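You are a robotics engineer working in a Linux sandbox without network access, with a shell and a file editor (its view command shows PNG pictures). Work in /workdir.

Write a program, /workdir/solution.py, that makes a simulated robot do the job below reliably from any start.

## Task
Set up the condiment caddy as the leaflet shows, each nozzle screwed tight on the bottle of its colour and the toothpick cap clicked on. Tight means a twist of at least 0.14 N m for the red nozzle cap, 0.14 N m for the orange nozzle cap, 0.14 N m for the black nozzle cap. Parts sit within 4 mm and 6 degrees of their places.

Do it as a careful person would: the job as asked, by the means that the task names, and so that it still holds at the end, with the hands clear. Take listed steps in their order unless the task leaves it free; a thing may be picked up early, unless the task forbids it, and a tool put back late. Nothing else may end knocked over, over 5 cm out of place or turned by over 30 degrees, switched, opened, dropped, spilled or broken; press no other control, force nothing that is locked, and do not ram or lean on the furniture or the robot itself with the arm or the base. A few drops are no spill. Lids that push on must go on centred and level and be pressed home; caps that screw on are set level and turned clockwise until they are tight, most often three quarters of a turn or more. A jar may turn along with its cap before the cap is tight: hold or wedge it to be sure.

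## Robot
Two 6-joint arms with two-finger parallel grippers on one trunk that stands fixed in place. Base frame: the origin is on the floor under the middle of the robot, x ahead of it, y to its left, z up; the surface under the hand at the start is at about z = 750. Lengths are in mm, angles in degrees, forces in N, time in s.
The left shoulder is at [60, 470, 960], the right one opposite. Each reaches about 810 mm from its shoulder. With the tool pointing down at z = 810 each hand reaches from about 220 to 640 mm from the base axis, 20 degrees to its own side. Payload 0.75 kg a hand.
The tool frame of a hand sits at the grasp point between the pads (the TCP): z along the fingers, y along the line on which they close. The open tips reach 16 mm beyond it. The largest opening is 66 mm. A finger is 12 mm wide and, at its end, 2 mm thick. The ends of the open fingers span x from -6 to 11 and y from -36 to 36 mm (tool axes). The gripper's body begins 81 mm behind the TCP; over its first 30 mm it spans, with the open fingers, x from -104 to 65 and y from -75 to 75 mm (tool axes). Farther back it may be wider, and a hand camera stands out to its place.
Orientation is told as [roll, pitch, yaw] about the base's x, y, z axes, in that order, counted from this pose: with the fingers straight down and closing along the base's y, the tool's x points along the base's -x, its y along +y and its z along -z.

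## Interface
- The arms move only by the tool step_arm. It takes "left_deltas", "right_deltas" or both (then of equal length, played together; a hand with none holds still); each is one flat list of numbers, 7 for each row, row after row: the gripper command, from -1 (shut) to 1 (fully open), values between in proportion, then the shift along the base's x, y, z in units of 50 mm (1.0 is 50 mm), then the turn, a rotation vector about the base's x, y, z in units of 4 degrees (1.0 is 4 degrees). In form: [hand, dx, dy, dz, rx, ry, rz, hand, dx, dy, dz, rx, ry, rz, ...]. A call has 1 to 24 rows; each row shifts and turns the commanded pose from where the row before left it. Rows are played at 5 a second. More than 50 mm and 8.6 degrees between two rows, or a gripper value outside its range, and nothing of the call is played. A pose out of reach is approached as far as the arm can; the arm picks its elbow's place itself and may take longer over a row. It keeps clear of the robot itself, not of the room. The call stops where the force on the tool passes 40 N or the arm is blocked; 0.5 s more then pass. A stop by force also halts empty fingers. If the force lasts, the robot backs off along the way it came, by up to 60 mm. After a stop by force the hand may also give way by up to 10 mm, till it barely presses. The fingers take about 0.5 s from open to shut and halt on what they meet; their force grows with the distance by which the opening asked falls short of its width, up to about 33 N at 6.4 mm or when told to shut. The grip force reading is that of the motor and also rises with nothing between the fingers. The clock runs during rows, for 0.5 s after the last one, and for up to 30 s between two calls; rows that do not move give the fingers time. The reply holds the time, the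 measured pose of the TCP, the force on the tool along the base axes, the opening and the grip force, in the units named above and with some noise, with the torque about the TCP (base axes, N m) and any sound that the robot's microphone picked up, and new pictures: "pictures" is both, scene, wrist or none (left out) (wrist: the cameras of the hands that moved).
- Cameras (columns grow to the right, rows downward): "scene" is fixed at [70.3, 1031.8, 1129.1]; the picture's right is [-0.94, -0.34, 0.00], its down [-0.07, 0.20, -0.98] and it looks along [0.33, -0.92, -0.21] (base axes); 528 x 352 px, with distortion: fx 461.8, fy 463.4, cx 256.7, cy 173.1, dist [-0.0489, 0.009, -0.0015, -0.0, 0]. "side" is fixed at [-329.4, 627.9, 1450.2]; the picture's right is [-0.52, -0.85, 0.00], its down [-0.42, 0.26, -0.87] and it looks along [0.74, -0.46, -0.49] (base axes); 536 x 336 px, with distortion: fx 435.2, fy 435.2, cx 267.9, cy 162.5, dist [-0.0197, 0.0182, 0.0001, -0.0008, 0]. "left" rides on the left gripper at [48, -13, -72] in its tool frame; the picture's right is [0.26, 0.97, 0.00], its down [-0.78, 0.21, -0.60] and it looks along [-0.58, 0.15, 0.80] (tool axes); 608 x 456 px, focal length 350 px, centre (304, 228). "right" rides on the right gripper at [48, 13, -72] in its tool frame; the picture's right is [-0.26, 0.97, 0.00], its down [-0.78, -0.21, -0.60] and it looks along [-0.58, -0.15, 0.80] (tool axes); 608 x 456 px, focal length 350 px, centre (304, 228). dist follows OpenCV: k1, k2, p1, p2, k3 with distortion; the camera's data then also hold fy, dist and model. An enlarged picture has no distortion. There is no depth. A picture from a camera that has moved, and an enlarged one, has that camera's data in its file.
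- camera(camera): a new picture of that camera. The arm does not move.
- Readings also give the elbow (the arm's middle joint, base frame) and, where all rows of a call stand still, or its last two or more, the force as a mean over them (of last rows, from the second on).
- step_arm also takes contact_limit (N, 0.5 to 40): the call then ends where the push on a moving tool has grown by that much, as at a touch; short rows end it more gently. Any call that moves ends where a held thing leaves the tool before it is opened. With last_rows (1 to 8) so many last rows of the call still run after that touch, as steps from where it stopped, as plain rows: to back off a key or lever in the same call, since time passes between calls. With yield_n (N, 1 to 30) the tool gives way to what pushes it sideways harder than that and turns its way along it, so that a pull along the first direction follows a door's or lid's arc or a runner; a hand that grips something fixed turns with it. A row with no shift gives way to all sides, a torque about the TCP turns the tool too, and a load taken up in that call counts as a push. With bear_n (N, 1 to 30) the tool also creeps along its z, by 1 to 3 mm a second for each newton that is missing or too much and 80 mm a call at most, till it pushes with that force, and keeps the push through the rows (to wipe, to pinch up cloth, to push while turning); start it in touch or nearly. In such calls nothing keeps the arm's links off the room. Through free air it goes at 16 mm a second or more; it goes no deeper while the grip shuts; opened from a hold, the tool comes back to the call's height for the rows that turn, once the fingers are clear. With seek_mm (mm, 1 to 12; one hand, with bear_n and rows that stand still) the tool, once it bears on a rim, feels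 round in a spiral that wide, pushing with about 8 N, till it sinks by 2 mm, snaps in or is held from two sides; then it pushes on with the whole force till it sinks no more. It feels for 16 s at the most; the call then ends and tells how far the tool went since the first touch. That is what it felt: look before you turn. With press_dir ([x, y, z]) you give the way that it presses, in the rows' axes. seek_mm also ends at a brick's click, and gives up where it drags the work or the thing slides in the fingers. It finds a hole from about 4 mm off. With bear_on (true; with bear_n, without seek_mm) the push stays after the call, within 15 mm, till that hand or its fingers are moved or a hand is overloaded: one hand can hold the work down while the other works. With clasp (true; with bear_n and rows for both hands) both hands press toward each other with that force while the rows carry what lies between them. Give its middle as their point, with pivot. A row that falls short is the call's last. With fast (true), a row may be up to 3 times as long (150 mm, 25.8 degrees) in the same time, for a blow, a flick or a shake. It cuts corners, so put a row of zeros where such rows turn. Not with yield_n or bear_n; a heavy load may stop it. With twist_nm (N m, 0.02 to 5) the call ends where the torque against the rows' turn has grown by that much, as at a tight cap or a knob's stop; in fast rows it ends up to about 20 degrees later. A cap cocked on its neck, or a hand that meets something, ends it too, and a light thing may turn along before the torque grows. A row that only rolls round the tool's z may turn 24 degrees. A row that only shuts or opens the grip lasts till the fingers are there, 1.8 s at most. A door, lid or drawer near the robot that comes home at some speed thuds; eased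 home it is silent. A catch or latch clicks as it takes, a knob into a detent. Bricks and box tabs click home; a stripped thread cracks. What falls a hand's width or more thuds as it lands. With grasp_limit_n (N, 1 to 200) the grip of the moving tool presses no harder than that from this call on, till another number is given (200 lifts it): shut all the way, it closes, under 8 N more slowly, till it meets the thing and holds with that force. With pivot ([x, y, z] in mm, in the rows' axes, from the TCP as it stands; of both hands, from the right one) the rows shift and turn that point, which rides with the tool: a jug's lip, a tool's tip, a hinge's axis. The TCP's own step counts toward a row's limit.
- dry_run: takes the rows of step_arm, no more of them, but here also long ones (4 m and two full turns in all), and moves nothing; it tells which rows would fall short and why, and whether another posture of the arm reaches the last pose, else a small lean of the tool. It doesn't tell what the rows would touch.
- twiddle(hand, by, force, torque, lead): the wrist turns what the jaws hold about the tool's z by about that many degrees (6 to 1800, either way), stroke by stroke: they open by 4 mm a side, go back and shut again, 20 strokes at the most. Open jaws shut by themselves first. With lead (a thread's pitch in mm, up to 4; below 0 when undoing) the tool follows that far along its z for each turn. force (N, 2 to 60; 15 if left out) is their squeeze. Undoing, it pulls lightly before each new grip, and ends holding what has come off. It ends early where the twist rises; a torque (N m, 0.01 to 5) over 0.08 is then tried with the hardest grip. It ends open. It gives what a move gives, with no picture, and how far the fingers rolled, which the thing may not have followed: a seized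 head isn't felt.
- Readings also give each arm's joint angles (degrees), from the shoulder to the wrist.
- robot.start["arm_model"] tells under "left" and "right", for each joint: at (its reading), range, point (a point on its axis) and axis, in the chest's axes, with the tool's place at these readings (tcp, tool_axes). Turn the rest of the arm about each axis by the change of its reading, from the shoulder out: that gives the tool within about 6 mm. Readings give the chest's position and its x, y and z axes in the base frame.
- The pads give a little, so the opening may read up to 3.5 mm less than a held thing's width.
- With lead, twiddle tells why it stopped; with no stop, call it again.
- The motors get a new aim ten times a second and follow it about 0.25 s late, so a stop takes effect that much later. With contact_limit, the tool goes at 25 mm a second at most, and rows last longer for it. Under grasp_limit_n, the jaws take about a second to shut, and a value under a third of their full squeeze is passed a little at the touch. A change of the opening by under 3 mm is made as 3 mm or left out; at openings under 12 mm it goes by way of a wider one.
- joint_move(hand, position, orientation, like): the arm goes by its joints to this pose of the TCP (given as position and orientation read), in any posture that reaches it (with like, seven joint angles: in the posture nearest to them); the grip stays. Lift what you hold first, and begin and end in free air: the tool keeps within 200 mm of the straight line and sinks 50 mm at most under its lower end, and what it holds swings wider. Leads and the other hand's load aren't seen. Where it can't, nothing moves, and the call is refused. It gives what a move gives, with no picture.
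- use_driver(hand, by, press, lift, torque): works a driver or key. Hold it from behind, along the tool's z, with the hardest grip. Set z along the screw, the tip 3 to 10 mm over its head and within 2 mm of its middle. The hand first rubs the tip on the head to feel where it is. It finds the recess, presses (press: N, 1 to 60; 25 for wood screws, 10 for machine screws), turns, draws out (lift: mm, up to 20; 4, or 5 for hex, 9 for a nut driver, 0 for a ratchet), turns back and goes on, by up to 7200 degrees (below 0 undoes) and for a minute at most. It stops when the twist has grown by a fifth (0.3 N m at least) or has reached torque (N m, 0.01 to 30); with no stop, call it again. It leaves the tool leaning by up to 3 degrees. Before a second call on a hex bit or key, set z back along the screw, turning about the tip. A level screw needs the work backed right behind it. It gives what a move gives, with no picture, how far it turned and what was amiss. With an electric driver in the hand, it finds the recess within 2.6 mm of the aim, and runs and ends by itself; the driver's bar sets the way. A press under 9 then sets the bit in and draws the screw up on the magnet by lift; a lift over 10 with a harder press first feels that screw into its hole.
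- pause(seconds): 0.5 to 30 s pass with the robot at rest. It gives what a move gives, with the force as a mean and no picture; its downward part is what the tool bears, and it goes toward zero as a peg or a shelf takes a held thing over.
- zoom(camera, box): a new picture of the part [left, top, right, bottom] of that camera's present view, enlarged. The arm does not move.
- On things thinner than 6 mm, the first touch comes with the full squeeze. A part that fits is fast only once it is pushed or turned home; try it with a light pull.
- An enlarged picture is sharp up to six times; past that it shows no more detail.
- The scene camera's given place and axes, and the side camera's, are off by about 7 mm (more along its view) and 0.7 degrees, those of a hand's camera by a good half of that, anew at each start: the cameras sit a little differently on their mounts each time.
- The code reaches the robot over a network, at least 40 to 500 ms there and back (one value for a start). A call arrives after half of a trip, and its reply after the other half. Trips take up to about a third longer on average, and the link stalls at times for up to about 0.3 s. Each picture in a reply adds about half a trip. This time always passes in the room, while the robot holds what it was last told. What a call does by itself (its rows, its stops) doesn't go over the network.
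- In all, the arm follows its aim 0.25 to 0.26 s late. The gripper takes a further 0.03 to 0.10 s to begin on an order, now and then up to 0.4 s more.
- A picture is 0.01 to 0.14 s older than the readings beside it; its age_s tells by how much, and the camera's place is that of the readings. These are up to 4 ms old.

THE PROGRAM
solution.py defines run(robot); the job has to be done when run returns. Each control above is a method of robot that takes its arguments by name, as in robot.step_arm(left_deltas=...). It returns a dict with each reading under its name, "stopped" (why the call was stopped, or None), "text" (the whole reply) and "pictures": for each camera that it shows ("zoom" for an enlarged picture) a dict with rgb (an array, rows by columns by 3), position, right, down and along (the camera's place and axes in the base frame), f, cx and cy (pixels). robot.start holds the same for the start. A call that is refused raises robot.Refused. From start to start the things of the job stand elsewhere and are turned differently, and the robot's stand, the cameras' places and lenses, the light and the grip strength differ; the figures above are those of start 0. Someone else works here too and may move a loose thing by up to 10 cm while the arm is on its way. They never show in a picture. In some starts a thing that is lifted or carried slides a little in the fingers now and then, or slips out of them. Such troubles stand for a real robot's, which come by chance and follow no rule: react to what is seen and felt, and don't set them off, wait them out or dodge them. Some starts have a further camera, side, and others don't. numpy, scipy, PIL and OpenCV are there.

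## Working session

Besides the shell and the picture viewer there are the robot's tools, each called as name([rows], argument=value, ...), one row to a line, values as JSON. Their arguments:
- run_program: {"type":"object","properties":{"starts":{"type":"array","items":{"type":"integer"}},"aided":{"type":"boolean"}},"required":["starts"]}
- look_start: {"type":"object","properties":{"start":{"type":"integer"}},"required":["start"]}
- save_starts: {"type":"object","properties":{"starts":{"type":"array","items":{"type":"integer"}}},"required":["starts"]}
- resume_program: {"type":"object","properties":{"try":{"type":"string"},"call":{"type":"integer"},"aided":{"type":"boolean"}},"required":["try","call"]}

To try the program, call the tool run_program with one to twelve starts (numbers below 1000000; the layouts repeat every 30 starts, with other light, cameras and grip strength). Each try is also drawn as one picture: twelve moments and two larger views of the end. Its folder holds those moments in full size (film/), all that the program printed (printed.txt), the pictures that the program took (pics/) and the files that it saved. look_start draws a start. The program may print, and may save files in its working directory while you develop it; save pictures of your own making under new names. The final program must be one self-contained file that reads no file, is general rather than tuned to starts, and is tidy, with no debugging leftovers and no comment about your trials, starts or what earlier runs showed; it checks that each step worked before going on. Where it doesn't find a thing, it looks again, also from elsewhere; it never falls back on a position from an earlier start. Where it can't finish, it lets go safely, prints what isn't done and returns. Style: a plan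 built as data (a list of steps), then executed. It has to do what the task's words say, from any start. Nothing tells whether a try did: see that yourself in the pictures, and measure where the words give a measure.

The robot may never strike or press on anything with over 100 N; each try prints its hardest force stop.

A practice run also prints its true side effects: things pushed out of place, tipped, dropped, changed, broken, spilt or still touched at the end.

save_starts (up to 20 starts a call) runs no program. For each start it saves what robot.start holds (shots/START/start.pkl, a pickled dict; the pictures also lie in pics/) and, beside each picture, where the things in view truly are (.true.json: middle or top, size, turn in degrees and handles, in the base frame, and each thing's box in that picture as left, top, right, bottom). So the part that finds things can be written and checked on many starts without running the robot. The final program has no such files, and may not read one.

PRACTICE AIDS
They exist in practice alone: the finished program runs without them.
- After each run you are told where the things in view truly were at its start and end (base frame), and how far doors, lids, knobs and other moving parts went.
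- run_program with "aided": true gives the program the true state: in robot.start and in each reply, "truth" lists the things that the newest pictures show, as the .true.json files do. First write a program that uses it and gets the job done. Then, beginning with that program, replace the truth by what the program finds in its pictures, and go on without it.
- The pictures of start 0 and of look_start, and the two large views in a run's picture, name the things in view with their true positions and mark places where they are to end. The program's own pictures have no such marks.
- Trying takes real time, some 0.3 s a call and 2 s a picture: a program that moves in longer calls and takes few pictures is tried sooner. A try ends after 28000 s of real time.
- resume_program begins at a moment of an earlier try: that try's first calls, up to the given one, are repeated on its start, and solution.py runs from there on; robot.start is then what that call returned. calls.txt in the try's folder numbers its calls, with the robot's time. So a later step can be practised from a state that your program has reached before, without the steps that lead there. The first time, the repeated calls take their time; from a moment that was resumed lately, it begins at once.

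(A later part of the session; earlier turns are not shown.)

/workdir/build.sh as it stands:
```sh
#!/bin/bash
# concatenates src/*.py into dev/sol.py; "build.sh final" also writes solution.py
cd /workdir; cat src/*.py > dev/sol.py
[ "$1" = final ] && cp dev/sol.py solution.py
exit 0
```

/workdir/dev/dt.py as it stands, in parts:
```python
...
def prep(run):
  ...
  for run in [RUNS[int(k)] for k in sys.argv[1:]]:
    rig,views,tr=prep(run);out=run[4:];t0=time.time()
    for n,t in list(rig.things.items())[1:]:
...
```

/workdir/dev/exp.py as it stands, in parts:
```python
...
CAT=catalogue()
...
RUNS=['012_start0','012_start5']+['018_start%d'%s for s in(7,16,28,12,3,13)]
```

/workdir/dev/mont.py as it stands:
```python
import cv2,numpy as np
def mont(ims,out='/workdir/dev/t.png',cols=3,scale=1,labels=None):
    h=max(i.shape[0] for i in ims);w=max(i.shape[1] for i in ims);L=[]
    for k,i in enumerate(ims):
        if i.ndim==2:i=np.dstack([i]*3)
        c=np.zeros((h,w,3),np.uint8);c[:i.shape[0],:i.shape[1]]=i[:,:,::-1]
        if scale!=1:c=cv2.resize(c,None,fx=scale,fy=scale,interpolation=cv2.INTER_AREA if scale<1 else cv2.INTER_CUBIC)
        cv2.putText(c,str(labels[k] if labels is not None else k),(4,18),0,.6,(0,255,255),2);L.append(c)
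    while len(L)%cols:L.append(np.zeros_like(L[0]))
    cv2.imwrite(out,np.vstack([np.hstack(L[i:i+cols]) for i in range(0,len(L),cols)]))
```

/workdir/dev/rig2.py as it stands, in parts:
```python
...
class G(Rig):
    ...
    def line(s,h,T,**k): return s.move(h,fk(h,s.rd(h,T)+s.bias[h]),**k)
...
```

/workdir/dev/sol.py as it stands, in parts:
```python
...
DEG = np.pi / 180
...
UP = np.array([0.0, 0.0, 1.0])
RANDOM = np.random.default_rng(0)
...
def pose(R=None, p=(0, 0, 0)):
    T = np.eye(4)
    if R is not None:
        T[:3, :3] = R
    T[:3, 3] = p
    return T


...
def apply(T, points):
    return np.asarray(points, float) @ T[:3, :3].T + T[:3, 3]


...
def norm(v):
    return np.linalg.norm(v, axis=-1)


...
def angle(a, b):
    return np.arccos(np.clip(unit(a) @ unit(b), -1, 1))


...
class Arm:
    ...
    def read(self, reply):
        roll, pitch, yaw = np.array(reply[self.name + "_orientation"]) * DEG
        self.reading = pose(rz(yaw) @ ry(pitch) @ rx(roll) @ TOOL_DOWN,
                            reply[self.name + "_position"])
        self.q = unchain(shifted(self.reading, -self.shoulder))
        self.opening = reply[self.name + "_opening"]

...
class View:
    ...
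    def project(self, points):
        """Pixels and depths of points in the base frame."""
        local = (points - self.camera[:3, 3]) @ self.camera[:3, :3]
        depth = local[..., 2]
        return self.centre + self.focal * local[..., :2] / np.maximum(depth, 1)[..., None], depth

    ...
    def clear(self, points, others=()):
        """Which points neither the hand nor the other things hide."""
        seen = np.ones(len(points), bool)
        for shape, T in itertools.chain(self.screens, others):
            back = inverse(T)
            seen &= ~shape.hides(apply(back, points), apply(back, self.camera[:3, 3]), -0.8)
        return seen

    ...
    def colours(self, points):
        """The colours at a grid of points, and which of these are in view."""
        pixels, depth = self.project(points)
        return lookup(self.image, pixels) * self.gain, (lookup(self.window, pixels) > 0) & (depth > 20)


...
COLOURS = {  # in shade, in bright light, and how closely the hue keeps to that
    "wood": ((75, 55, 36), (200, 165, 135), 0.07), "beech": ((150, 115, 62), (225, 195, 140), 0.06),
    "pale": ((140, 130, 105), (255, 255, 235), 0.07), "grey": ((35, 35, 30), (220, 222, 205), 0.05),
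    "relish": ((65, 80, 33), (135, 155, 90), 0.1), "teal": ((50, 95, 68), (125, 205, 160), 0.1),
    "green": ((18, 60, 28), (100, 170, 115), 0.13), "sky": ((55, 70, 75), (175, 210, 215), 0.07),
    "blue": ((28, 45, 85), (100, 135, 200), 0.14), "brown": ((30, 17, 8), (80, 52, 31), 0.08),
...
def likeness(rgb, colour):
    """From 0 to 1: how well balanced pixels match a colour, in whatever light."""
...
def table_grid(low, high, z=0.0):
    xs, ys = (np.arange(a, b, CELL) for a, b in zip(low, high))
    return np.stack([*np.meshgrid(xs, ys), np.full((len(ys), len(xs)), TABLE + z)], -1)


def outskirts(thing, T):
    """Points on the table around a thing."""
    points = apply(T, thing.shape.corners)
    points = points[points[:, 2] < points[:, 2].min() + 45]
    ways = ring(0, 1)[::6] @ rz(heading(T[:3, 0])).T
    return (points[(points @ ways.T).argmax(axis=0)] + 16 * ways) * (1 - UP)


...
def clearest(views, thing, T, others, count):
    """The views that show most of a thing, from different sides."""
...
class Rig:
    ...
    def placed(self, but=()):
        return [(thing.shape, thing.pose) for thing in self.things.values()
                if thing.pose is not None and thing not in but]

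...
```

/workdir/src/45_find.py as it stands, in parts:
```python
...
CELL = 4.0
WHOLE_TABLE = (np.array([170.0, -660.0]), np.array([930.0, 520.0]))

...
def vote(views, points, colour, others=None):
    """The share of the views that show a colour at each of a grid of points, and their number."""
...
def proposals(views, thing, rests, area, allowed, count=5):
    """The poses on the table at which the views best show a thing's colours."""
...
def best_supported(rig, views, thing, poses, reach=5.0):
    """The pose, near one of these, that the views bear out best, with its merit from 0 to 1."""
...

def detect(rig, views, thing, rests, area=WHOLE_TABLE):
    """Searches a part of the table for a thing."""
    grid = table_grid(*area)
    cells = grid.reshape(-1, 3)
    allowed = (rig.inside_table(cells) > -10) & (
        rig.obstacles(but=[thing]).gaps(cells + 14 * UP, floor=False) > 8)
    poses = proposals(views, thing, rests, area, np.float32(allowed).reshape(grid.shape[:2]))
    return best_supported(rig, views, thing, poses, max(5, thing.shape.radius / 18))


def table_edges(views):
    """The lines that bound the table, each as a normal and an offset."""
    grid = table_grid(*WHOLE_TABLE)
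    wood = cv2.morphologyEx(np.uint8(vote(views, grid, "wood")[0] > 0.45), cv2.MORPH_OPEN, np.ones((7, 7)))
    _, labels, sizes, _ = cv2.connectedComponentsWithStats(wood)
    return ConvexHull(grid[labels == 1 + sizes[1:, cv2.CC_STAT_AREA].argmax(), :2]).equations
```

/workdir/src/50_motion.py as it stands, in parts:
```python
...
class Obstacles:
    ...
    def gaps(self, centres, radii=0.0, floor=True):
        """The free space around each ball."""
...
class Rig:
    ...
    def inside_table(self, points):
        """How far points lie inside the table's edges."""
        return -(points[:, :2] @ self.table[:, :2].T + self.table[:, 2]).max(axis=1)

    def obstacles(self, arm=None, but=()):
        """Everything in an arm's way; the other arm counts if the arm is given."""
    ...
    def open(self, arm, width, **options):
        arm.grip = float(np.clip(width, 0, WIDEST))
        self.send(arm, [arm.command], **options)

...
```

View /workdir/dev/t.png

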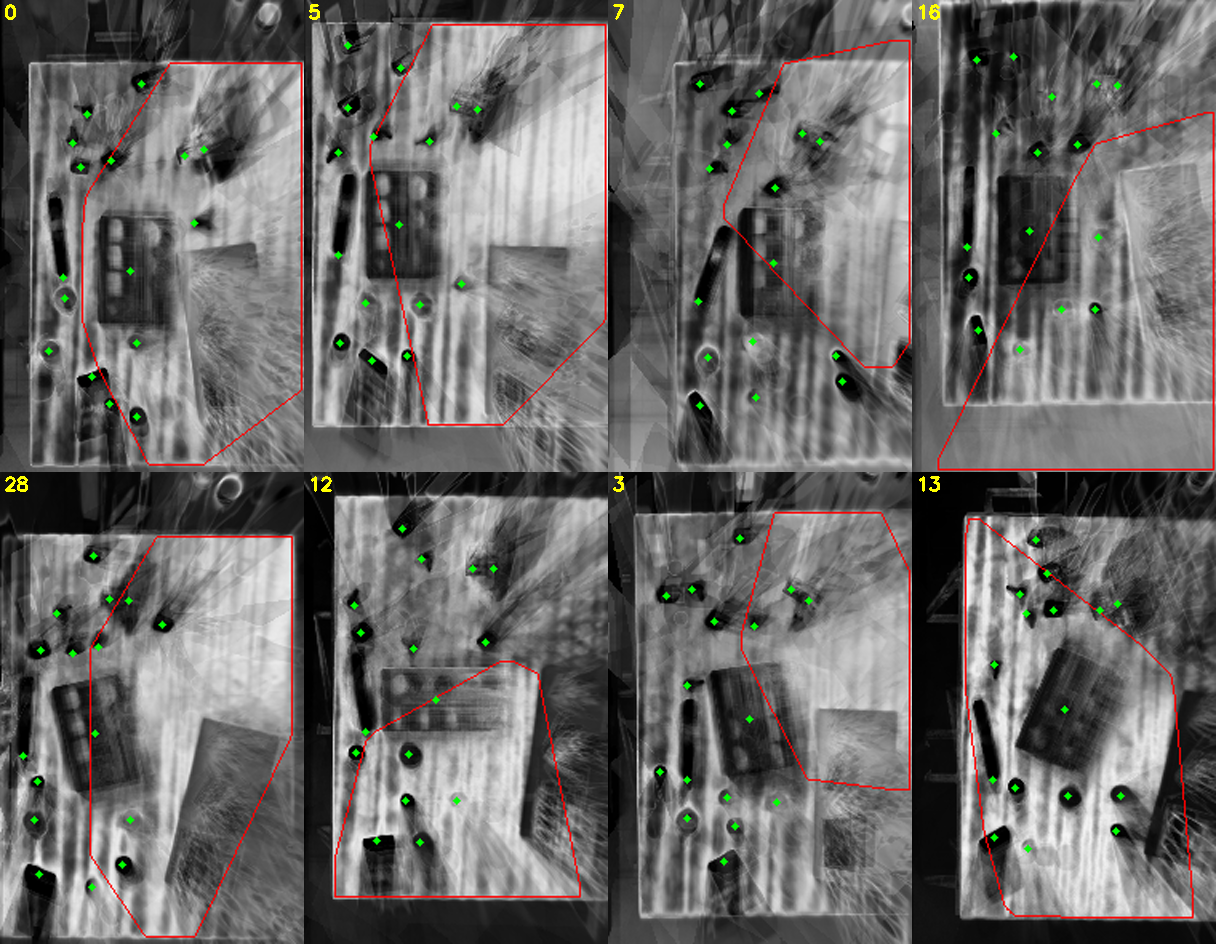

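```bash
cd /workdir/dev && cat > tw.py <<'E'
from dt import *
ims=[]
def prof(views,axis):
    grid=table_grid(np.array([140.,-720]),np.array([700.,620]));tot=np.zeros(grid.shape[:2]);cnt=tot.copy()
    step=2.5*np.eye(3)[axis]
    for v in views:
        (a,sa),(b,sb)=v.colours(grid+step),v.colours(grid-step)
        ch=cv2.blur(np.log((a+8)/(b+8)),(15,1) if axis else (1,15));c=norm(ch)
        tot+=(sa&sb)*c**2/(c**2+.2**2);cnt+=sa&sb
    return tot/(cnt+.5),grid
for run in RUNS:
    rig,views,tr=prep(run)
    (fx,g),(fy,g)=prof(views,0),prof(views,1)
    py=fy[:,20:].mean(1);n=250;k=(py[:-n]+py[n:]).argmax();y0=g[k,0,1]
    px=fx[k+5:k+n-5].mean(0);j=px[:70].argmax()
    print(run,y0,py[k-2:k+3],py[k+n-2:k+n+3],'bg %.2f'%np.sort(py)[-8],'x',g[0,j,0],'%.2f %.2f'%(px[j],np.delete(px[:70],range(max(0,j-2),j+3)).max()),min(apply(T,CAT[n].shape.corners)[:,0].min() for n,T in tr.items()).round(),min(apply(T,CAT[n].shape.corners)[:,1].min() for n,T in tr.items()).round(),max(apply(T,CAT[n].shape.corners)[:,1].max() for n,T in tr.items()).round())
    ims.append((np.dstack([fx,fy,fy])*255).astype('u1')[::-1])
mont(ims,cols=8,scale=1.2,labels=[r[9:] for r in RUNS])
E
python3 tw.py
```

```text
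012_start0 -640.0 [0.43 0.59 0.35 0.18 0.05] [0.09 0.13 0.51 0.48 0.32] bg 0.32 x 244.0 0.73 0.39 263.0 -541.0 339.0
012_start5 -540.0 [0.64 0.52 0.3  0.12 0.08] [0.09 0.18 0.52 0.32 0.22] bg 0.30 x 188.0 0.79 0.36 225.0 -416.0 435.0
018_start7 -640.0 [0.22 0.36 0.31 0.19 0.12] [0.11 0.18 0.35 0.35 0.25] bg 0.24 x 340.0 0.74 0.31 371.0 -531.0 338.0
018_start16 -488.0 [0.25 0.44 0.41 0.26 0.18] [0.15 0.21 0.24 0.24 0.2 ] bg 0.24 x 244.0 0.52 0.36 293.0 -377.0 407.0
018_start28 -640.0 [0.49 0.55 0.34 0.17 0.07] [0.14 0.27 0.62 0.48 0.3 ] bg 0.30 x 244.0 0.42 0.38 216.0 -539.0 337.0
018_start12 -548.0 [0.09 0.52 0.6  0.27 0.11] [0.07 0.1  0.19 0.49 0.43] bg 0.37 x 244.0 0.65 0.31 277.0 -433.0 408.0
018_start3 -588.0 [0.26 0.51 0.47 0.29 0.16] [0.09 0.13 0.34 0.44 0.24] bg 0.31 x 240.0 0.53 0.41 283.0 -481.0 379.0
018_start13 -600.0 [0.06 0.37 0.56 0.37 0.16] [0.14 0.12 0.16 0.32 0.44] bg 0.25 x 292.0 0.54 0.34 320.0 -444.0 377.0
```

View /workdir/dev/t.png

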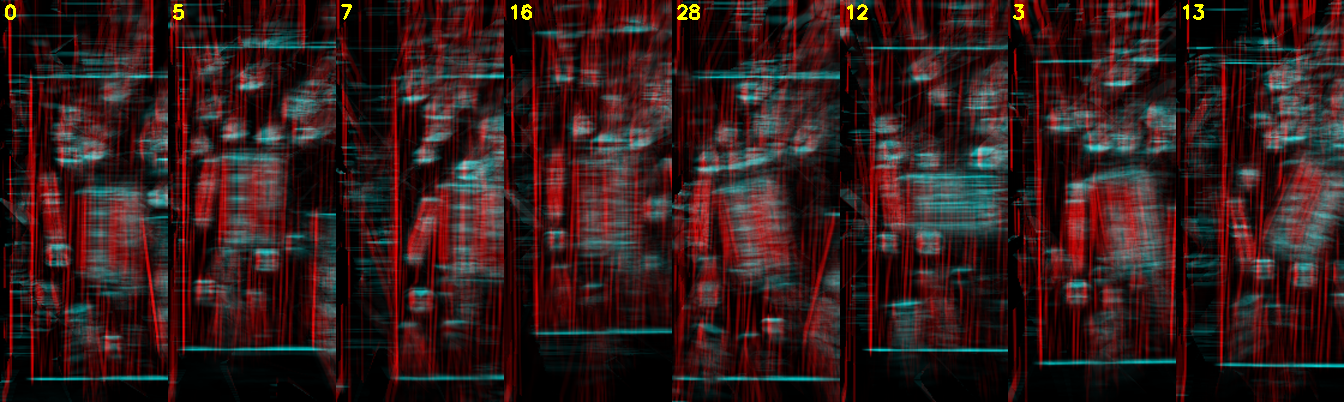

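```bash
cd /workdir && python3 - <<'E'
import re
p='src/45_find.py';s=open(p).read()
i=s.index('def detect(')
s=s[:i]+'''def detect(rig, views, thing, rests, area=None):
    """Searches the table, or a part of it, for a thing."""
    area = rig.table if area is None else area
    grid = table_grid(*area)
    cells = grid.reshape(-1, 3)
    allowed = (rig.inside_table(cells) > 0) & (
        rig.obstacles(but=[thing]).gaps(cells + 14 * UP, floor=False) > 8)
    poses = proposals(views, thing, rests, area, np.float32(allowed).reshape(grid.shape[:2]))
    return best_supported(rig, views, thing, poses, max(5, thing.shape.radius / 18))


def table_corners(views):
    """The near right and the far left corner of the table."""
    grid = table_grid((120, -720), (700, 620))

    def edges(axis):
        total, count, step = 0, 0, 2.5 * np.eye(3)[axis]
        for view in views:
            (a, seen), (b, _) = view.colours(grid + step), view.colours(grid - step)
            change = norm(cv2.blur(np.log((a + 8) / (b + 8)), (15, 1) if axis else (1, 15)))
            total, count = total + seen * change ** 2 / (change ** 2 + 0.04), count + seen
        return cv2.blur(total / (count + 0.5), (1, 3) if axis else (3, 1))

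    width = round(TABLE_SIZE[1] / CELL)
    sides = edges(1)[:, 25:].mean(axis=1)
    rows = np.arange(width) + (sides[:-width] + sides[width:]).argmax()
    wood = vote(views, grid[rows], "wood")[0].mean(axis=0)
    front = edges(0)[rows].mean(axis=0) + np.convolve(wood, np.repeat([1, 0, -1], [12, 1, 12]) / 12, "same")
    corner = grid[rows[0], 12 + front[12:70].argmax(), :2]
    return corner, corner + TABLE_SIZE
'''
s=s.replace('WHOLE_TABLE = (np.array([170.0, -660.0]), np.array([930.0, 520.0]))','TABLE_SIZE = np.array([700, 1004])')
open(p,'w').write(s)
p='src/50_motion.py';s=open(p).read()
s=s.replace('''        return -(points[:, :2] @ self.table[:, :2].T + self.table[:, 2]).max(axis=1)''','''        return np.minimum(points[:, :2] - self.table[0], self.table[1] - points[:, :2]).min(axis=1)''')
open(p,'w').write(s)
E
./build.sh; cd dev; sed -i 's/table_edges/table_corners/; s/out=run\[4:\];/out=run[4:]+str(rig.table[0]);/' dt.py; export OMP_NUM_THREADS=1; (python3 dt.py 0 2 4 6 > a.txt & python3 dt.py 1 3 5 7 > b.txt; wait); cat a.txt b.txt
```

```text
start0[ 244. -644.] leaflet 0.34 [ 637. -323.] -83 hanH 0.39 carC 0.30 redB 0.56 oraB 0.42 blaB 0.43 tisB 0.58 jarJ 0.63 potP 0.59 lidL 0.73 cupC 0.51 jarC 0.70 choC 0.50 redN 0.62 oraN 0.51 blaN 0.54 40s
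start7[ 336. -640.] leaflet 0.23 [ 815. -632.] -180 hanH 0.29(3,1) carC 0.15(3,1) redB 0.50(3,3) oraB 0.30(3,1) blaB 0.38 tisB 0.55(3,0) jarJ 0.40 potP 0.38 lidL 0.49 cupC 0.34 jarC 0.59 choC 0.45 redN 0.43(4,2) oraN 0.35 blaN 0.41(3,1) 45s
start28[ 168. -644.] leaflet 0.20 [ 655. -196.] -104 hanH 0.39 carC 0.39(3,0) redB 0.55 oraB 0.40(3,1) blaB 0.56(3,0) tisB 0.71 jarJ 0.66 potP 0.39 lidL 0.61 cupC 0.50 jarC 0.74 choC 0.40(3,1) redN 0.63 oraN 0.44(3,0) blaN 0.52(3,1) 33s
start3[ 240. -588.] leaflet 0.32 [ 687. -285.] -92 hanH 0.33 carC 0.28 redB 0.52 oraB 0.42 blaB 0.40 tisB 0.50(3,0) jarJ 0.56 potP 0.46 lidL 0.67 cupC 0.49 jarC 0.64(3,0) choC 0.32(46,180) redN 0.50 oraN 0.07(16,52) blaN 0.12(23,115) 42s
start5[ 192. -544.] leaflet 0.15 [ 626. -280.] -92 hanH 0.47 carC 0.39 redB 0.55 oraB 0.50 blaB 0.47 tisB 0.71 jarJ 0.67 potP 0.54 lidL 0.65 cupC 0.54 jarC 0.79 choC 0.58 redN 0.67 oraN 0.64 blaN 0.57 45s
start16[ 168. -488.] leaflet 0.30 [239. 186.] 91 hanH 0.29 carC 0.32 redB 0.54 oraB 0.40 blaB 0.37 tisB 0.64 jarJ 0.49 potP 0.49 lidL 0.47 cupC 0.56 jarC 0.85 choC 0.50 redN 0.54 oraN 0.17(12,47) blaN 0.40 42s
start12[ 240. -548.] leaflet 0.34 [ 736. -181.] -98 hanH 0.37 carC 0.46 redB 0.49 oraB 0.34 blaB 0.54 tisB 0.64 jarJ 0.58 potP 0.48 lidL 0.68 cupC 0.06(305,0) jarC 0.74 choC 0.43 redN 0.52(1,30) oraN 0.43 blaN 0.48 30s
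start13[ 292. -600.] leaflet 0.16 [ 817. -152.] -140 hanH 0.35 carC 0.49 redB 0.50 oraB 0.48 blaB 0.44 tisB 0.69 jarJ 0.54 potP 0.38 lidL 0.67 cupC 0.06(350,0) jarC 0.72 choC 0.43 redN 0.62 oraN 0.60 blaN 0.45 40s
```

```bash
cd /workdir/dev && cat > tc.py <<'E'
from dt import *
ims=[];lab=[]
for k,n in [(5,'cup'),(7,'cup'),(2,'cup'),(6,'orange nozzle'),(6,'black nozzle'),(3,'orange nozzle'),(5,'red nozzle'),(6,'chopsticks')]:
    rig,views,tr=prep(RUNS[k]);t=rig.things[n];T=tr[n]
    others=[(CAT[m].shape,P) for m,P in tr.items() if m!=n]
    for v in clearest(views,t,T,others,8):
        px,d=v.project(apply(T,t.shape.middle));r=int(t.shape.radius*350/d*1.5)
        im=cv2.getRectSubPix((255*(np.clip(v.rgb*v.gain,0,255)/255)**.75).astype('u1'),(2*r,2*r),tuple(map(float,px)))
        ims.append(cv2.resize(im,(150,150),interpolation=cv2.INTER_CUBIC));lab.append('%d'%d)
mont(ims,cols=8,labels=lab)
E
python3 tc.py
```

```text
(no output)
```

View /workdir/dev/t.png

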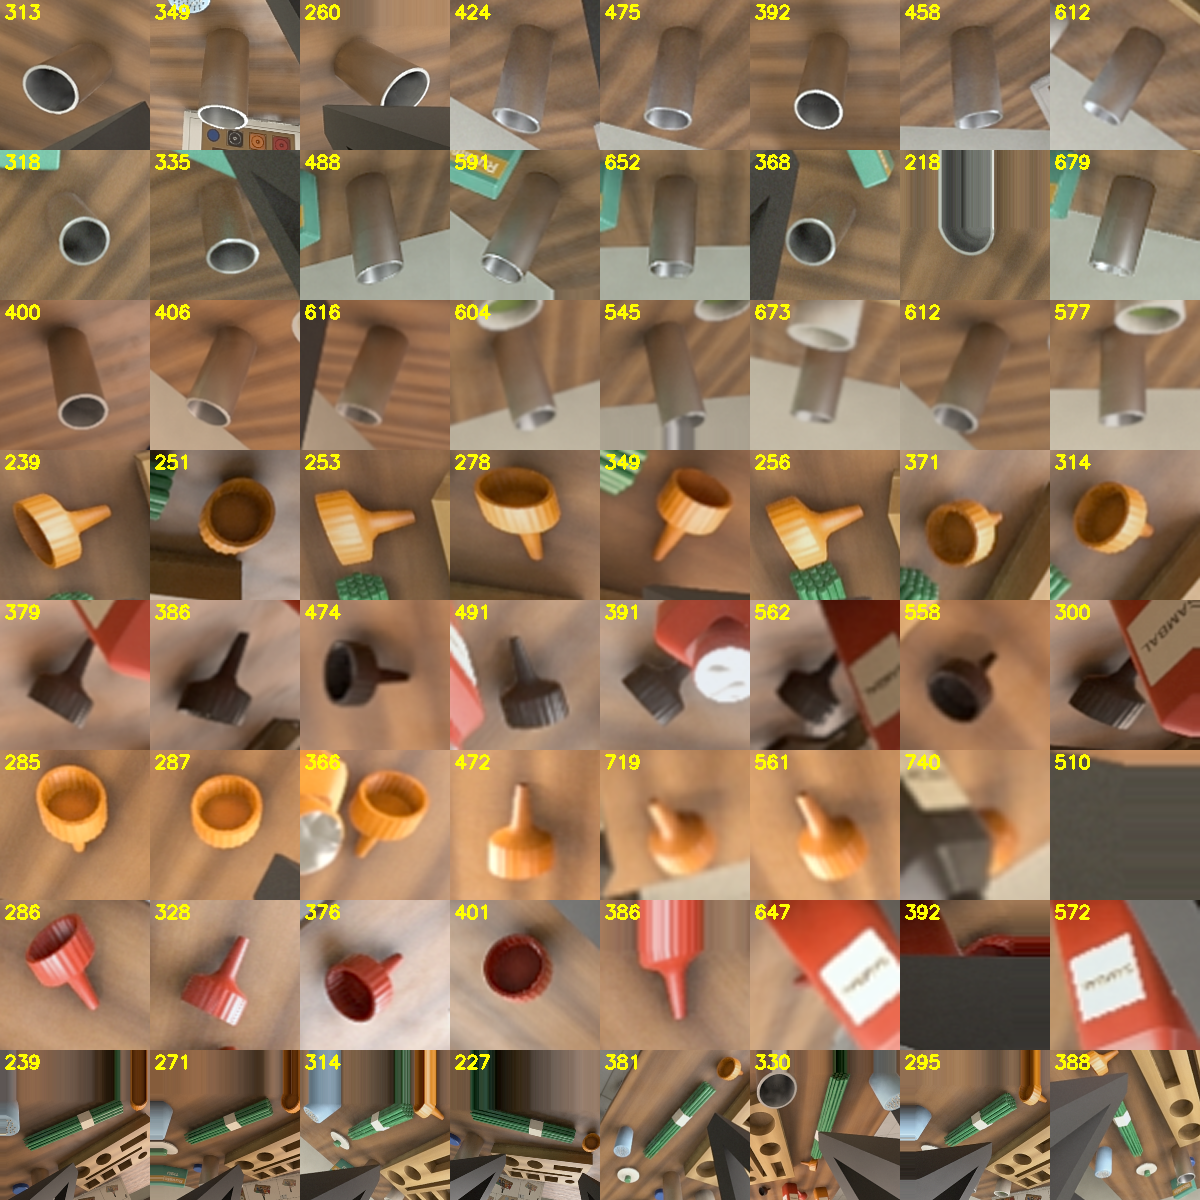

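```bash
cd /workdir/dev && cat > tc.py <<'E'
from dt import *
import sol
for k,n in [(5,'cup'),(7,'cup'),(6,'orange nozzle'),(6,'black nozzle'),(3,'orange nozzle'),(5,'red nozzle'),(6,'chopsticks')]:
    rig,views,tr=prep(RUNS[k]);t=rig.things[n];T=tr[n]
    for m,P in tr.items():
        if m!=n: rig.things[m].pose=P
    area=(T[:2,3]-150,T[:2,3]+150);grid=table_grid(*area);cells=grid.reshape(-1,3)
    allowed = (rig.inside_table(cells) > 0) & (rig.obstacles(but=[t]).gaps(cells + 14 * UP, floor=False) > 8)
    ps=proposals(views,t,t.rests,area,np.float32(allowed).reshape(grid.shape[:2]),8)
    others=rig.placed([t])
    print(k,n,'true paint',{c:vote(views,apply(T,p)[None],c)[0].mean().round(2) for c,p in t.paint.items()},'around',{c:vote(views,(outskirts(t,T)+UP*(apply(T,p)[:,2].mean()))[None],c)[0].mean().round(2) for c,p in t.paint.items()},'wood %.2f'%vote(views,(outskirts(t,T)+UP*750)[None],'wood')[0].mean(),'merit %.2f'%best_supported(rig,views,t,[T])[0],'gap %.0f'%rig.obstacles(but=[t]).gaps(apply(T,t.shape.middle)[None]*(1-UP)+764*UP,floor=False)[0])
    print('   ',[(int(norm(apply(P,t.shape.middle)-apply(T,t.shape.middle))),int(angle(P[:3,2],T[:3,2])/DEG)) for P in ps])
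E
python3 tc.py
```

```text
5 cup true paint {'grey': np.float64(0.44)} around {'grey': np.float64(0.29)} wood 0.81 merit 0.40 gap 99
    [(168, 0), (10, 0), (172, 0)]
7 cup true paint {'grey': np.float64(0.62)} around {'grey': np.float64(0.48)} wood 0.73 merit 0.43 gap 61
    [(181, 0), (158, 0)]
6 orange nozzle true paint {'orange': np.float64(0.31)} around {'orange': np.float64(0.0)} wood 0.44 merit 0.43 gap 42
    [(9, 57), (13, 35), (17, 122), (17, 94), (5, 4), (17, 128), (17, 116), (19, 109)]
6 black nozzle true paint {'black': np.float64(0.26)} around {'black': np.float64(0.06)} wood 0.36 merit 0.35 gap 58
    [(16, 127), (18, 115), (18, 116), (18, 124), (22, 109), (17, 70), (2, 8), (20, 87)]
3 orange nozzle true paint {'orange': np.float64(0.38)} around {'orange': np.float64(0.03)} wood 0.13 merit 0.40 gap 70
    [(101, 113), (85, 89), (98, 15), (13, 116), (15, 64), (12, 89), (22, 121), (12, 38)]
5 red nozzle true paint {'red': np.float64(0.51)} around {'red': np.float64(0.05)} wood 0.52 merit 0.51 gap 63
    [(17, 129), (6, 17), (14, 70), (14, 123), (11, 115), (14, 119), (5, 22), (10, 99)]
6 chopsticks true paint {'green': np.float64(0.55), 'pale': np.float64(0.51)} around {'green': np.float64(0.01), 'pale': np.float64(0.02)} wood 0.42 merit 0.42 gap 82
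    [(138, 176), (7, 7), (174, 129), (38, 176), (159, 156), (16, 19), (188, 101), (19, 34)]
```

```bash
cd /workdir/dev && cat > tc.py <<'E'
from dt import *
import collections
D=collections.defaultdict(lambda:collections.defaultdict(list))
for k,run in enumerate(RUNS):
    rig,views,tr=prep(run)
    for m,P in tr.items(): rig.things[m].pose=P
    for n,t in rig.things.items():
        if t.pose is None: continue
        others=rig.placed([t])
        for c,p in list(t.paint.items())+[('wood',None)]:
            P=apply(t.pose,p) if p is not None else outskirts(t,t.pose)+750*UP
            for v in views:
                rgb,seen=v.colours(P[None]);seen=seen[0]&v.clear(P,others if p is not None else rig.placed())
                D[c][k].append(rgb[0][seen])
pickle.dump({c:{k:np.vstack(v) for k,v in d.items()} for c,d in D.items()},open('cols.pkl','wb'))
E
python3 tc.py; cat > tc2.py <<'E'
from exp import *
D=pickle.load(open('cols.pkl','rb'));W=330;ims=[]
for c,d in D.items():
    print(c,' '.join('%.2f'%likeness(np.float32(x),c).mean() for x in d.values()))
    im=np.full((W,W,3),40,'u1');X=np.vstack([x[RANDOM.permutation(len(x))[:300]] for x in d.values()]);L=np.log(X+8)
    f=lambda L:(int(W*.35+(L[0]-L[1])*130),int(W*.7-(L[1]-L[2])*130))
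    for x,l in zip(X,L): cv2.circle(im,f(l),1,tuple(map(int,np.clip(x*1.2,0,255))),-1)
    a,b,h=COLOURS[c];a,b=f(np.log(np.array(a)+8)),f(np.log(np.array(b)+8));cv2.line(im,a,b,(255,255,255),1);cv2.circle(im,a,int(h*130*1.67),(255,255,255),1);cv2.circle(im,b,int(h*130*1.67),(255,255,0),1)
    ims.append(im)
mont(ims,cols=5,labels=list(D),scale=.9)
E
python3 tc2.py
```

```text
beech 0.56 0.66 0.51 0.64 0.79 0.70 0.59 0.79
wood 0.60 0.62 0.46 0.49 0.64 0.67 0.56 0.71
brown 0.60 0.67 0.47 0.50 0.58 0.61 0.43 0.55
pale 0.56 0.63 0.46 0.63 0.50 0.67 0.55 0.70
red 0.78 0.76 0.61 0.77 0.71 0.62 0.70 0.75
orange 0.49 0.69 0.37 0.46 0.37 0.37 0.34 0.59
black 0.73 0.69 0.49 0.47 0.68 0.57 0.41 0.71
teal 0.53 0.70 0.51 0.74 0.72 0.59 0.54 0.68
sky 0.67 0.71 0.34 0.66 0.76 0.57 0.60 0.64
relish 0.53 0.57 0.20 0.19 0.21 0.17 0.23 0.20
green 0.59 0.54 0.40 0.57 0.52 0.62 0.58 0.79
grey 0.57 0.64 0.41 0.63 0.85 0.46 0.54 0.64
blue 0.75 0.90 0.47 0.89 0.68 0.65 0.72 0.72Traceback (most recent call last):
  File "/workdir/dev/tc2.py", line 10, in <module>
    mont(ims,cols=5,labels=list(D),scale=.9)
    ^^^^
NameError: name 'mont' is not defined
```

View /workdir/dev/t.png

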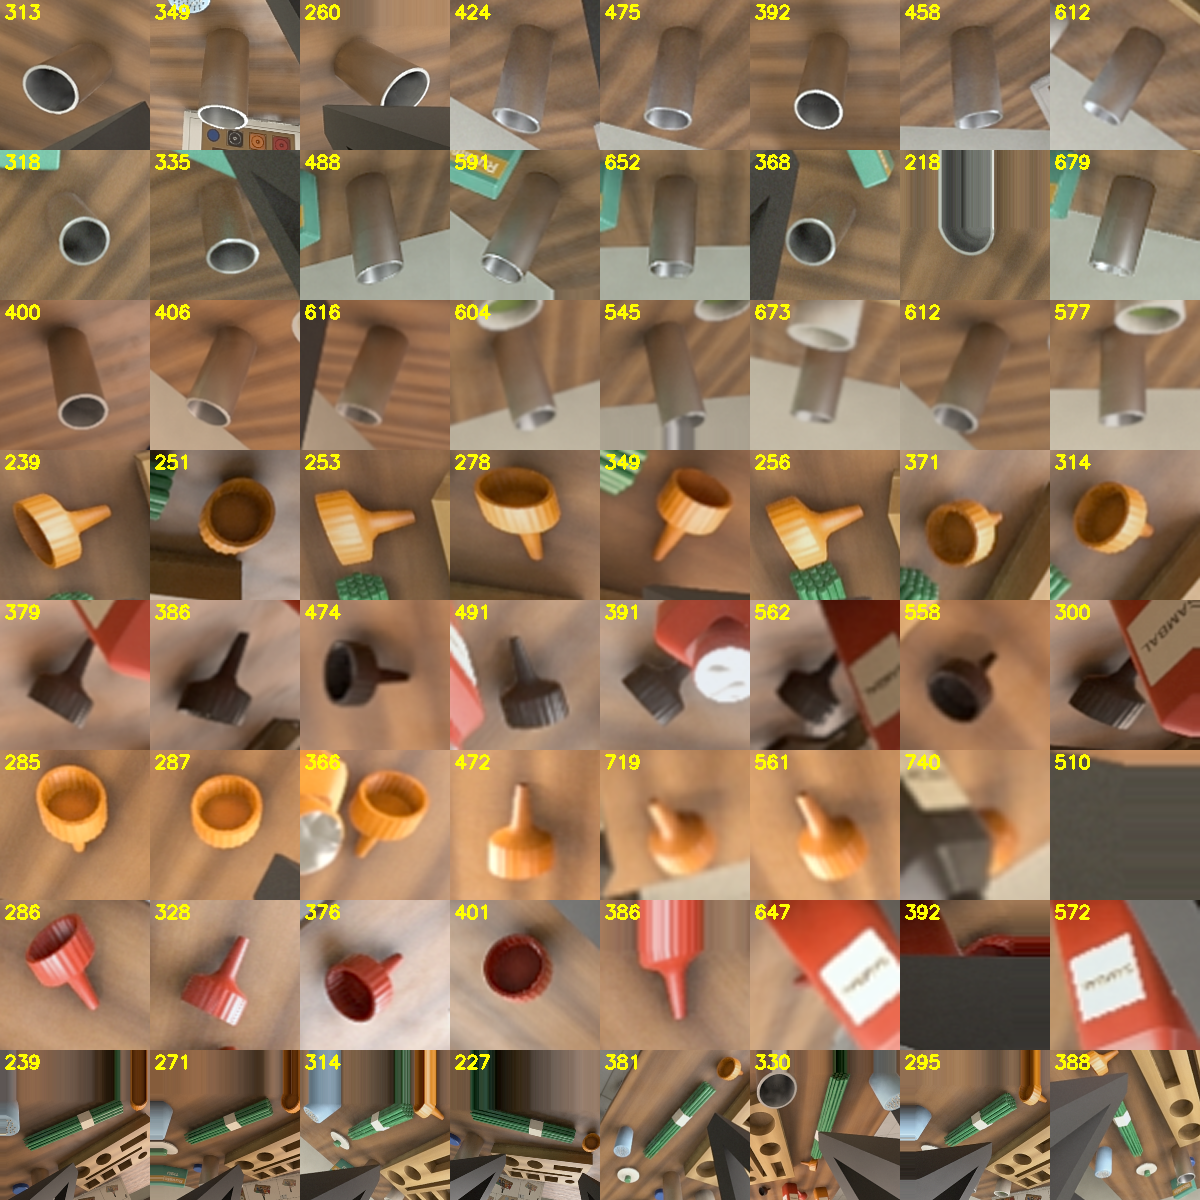

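```bash
cd /workdir/dev && sed -i '1a from mont import mont' tc2.py && python3 tc2.py >/dev/null && echo ok
```

```text
ok
```

View /workdir/dev/t.png

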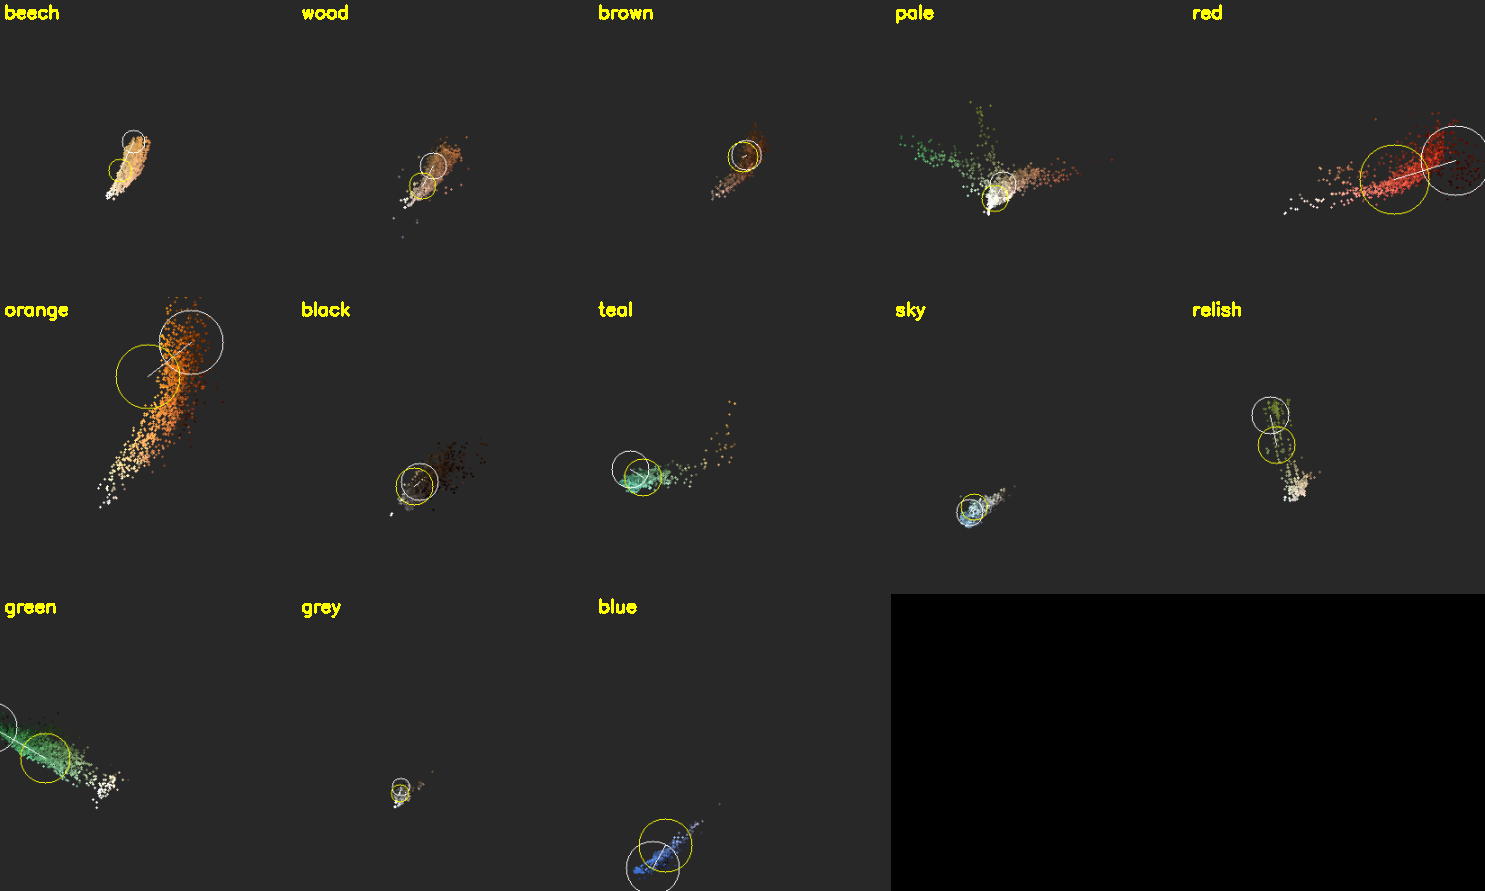

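```bash
cd /workdir/dev && cat > tc3.py <<'E'
from dt import *
from scipy.optimize import minimize
D=pickle.load(open('cols.pkl','rb'));bg=[];paper=[]
LP={0:(637,-323,-83),4:(655,-196,-104),6:(687,-285,-92),1:(626,-280,-92),5:(736,-181,-98)}
for k,run in enumerate(RUNS):
    rig,views,tr=prep(run);g=table_grid(*rig.table,40).reshape(-1,3);g=g[g[:,0]<750]
    for v in views:
        rgb,seen=v.colours(g[RANDOM.permutation(len(g))[:150]][None]);bg.append(rgb[seen])
        if k in LP:
            x,y,a=LP[k];P=apply(pose(rz(a*DEG)@LEAFLET_LEAN,(x,y,752)),CAT['leaflet'].paint['paper']);rgb,seen=v.colours(P[None]);paper.append(rgb[seen])
bg=np.vstack(bg);S={c:np.vstack([x[RANDOM.permutation(len(x))[:600]] for x in d.values()]) for c,d in D.items()};S['paper']=np.vstack(paper)
for c,X in S.items():
    B=bg if c!='wood' else np.vstack([x[:600] for n,x in S.items() if n!='wood'])
    k={'wood':1.,'grey':1.5,'pale':2.5,'paper':1.5,'beech':2}.get(c,4)
    def sc(p):
        COLOURS['t']=(np.exp(p[:3])-8,np.exp(p[3:6])-8,np.exp(p[6]));return likeness(X,'t').mean(),likeness(B,'t').mean()
    a,b,h=COLOURS[c];p0=np.r_[np.log(np.add(a,8)),np.log(np.add(b,8)),np.log(h)]
    def f(p): x,y=sc(p);return -(x-k*y)+.03*((p-p0)[:6]**2).sum()+.12*(p[6]-p0[6])**2
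    r=minimize(f,p0,method='Powell',options=dict(maxfev=700,xtol=1e-2))
    print('"%s": (%s, %s, %.2f),'%(c,tuple(int(x) for x in np.exp(r.x[:3])-8),tuple(int(x) for x in np.exp(r.x[3:6])-8),np.exp(r.x[6])),'#',np.round(sc(p0),3),np.round(sc(r.x),3))
E
python3 tc3.py
```

```text
"beech": ((160, 117, 62), (220, 184, 134), 0.05), # [0.66 0.12] [0.72 0.12]
"wood": ((88, 59, 33), (201, 157, 164), 0.08), # [0.59 0.15] [0.75 0.12]
"brown": ((32, 21, 16), (184, 73, 20), 0.06), # [0.55 0.15] [0.55 0.04]
"pale": ((110, 140, 90), (266, 256, 246), 0.07), # [0.59 0.21] [0.37 0.08]
"red": ((54, 8, 1), (243, 91, 75), 0.17), # [0.72 0.04] [0.7  0.02]
"orange": ((73, 28, 1), (277, 159, 54), 0.18), # [0.45 0.01] [0.55 0.02]
"black": ((17, 9, 4), (50, 46, 44), 0.10), # [0.59 0.06] [0.65 0.04]
"teal": ((37, 67, 52), (116, 196, 160), 0.13), # [0.63 0.01] [0.81 0.01]
"sky": ((53, 62, 66), (173, 217, 242), 0.09), # [0.62 0.01] [0.76 0.02]
"relish": ((74, 86, 27), (118, 133, 90), 0.08), # [0.26 0.01] [0.35 0.01]
"green": ((17, 40, 19), (97, 167, 108), 0.16), # [0.57 0.01] [0.75 0.02]
"grey": ((34, 31, 27), (218, 222, 223), 0.06), # [0.58 0.09] [0.8  0.09]
"blue": ((24, 31, 53), (89, 139, 236), 0.18), # [0.71 0.  ] [0.84 0.01]
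"paper": ((114, 97, 71), (180, 190, 229), 0.04), # [0.46 0.15] [0.64 0.18]
```

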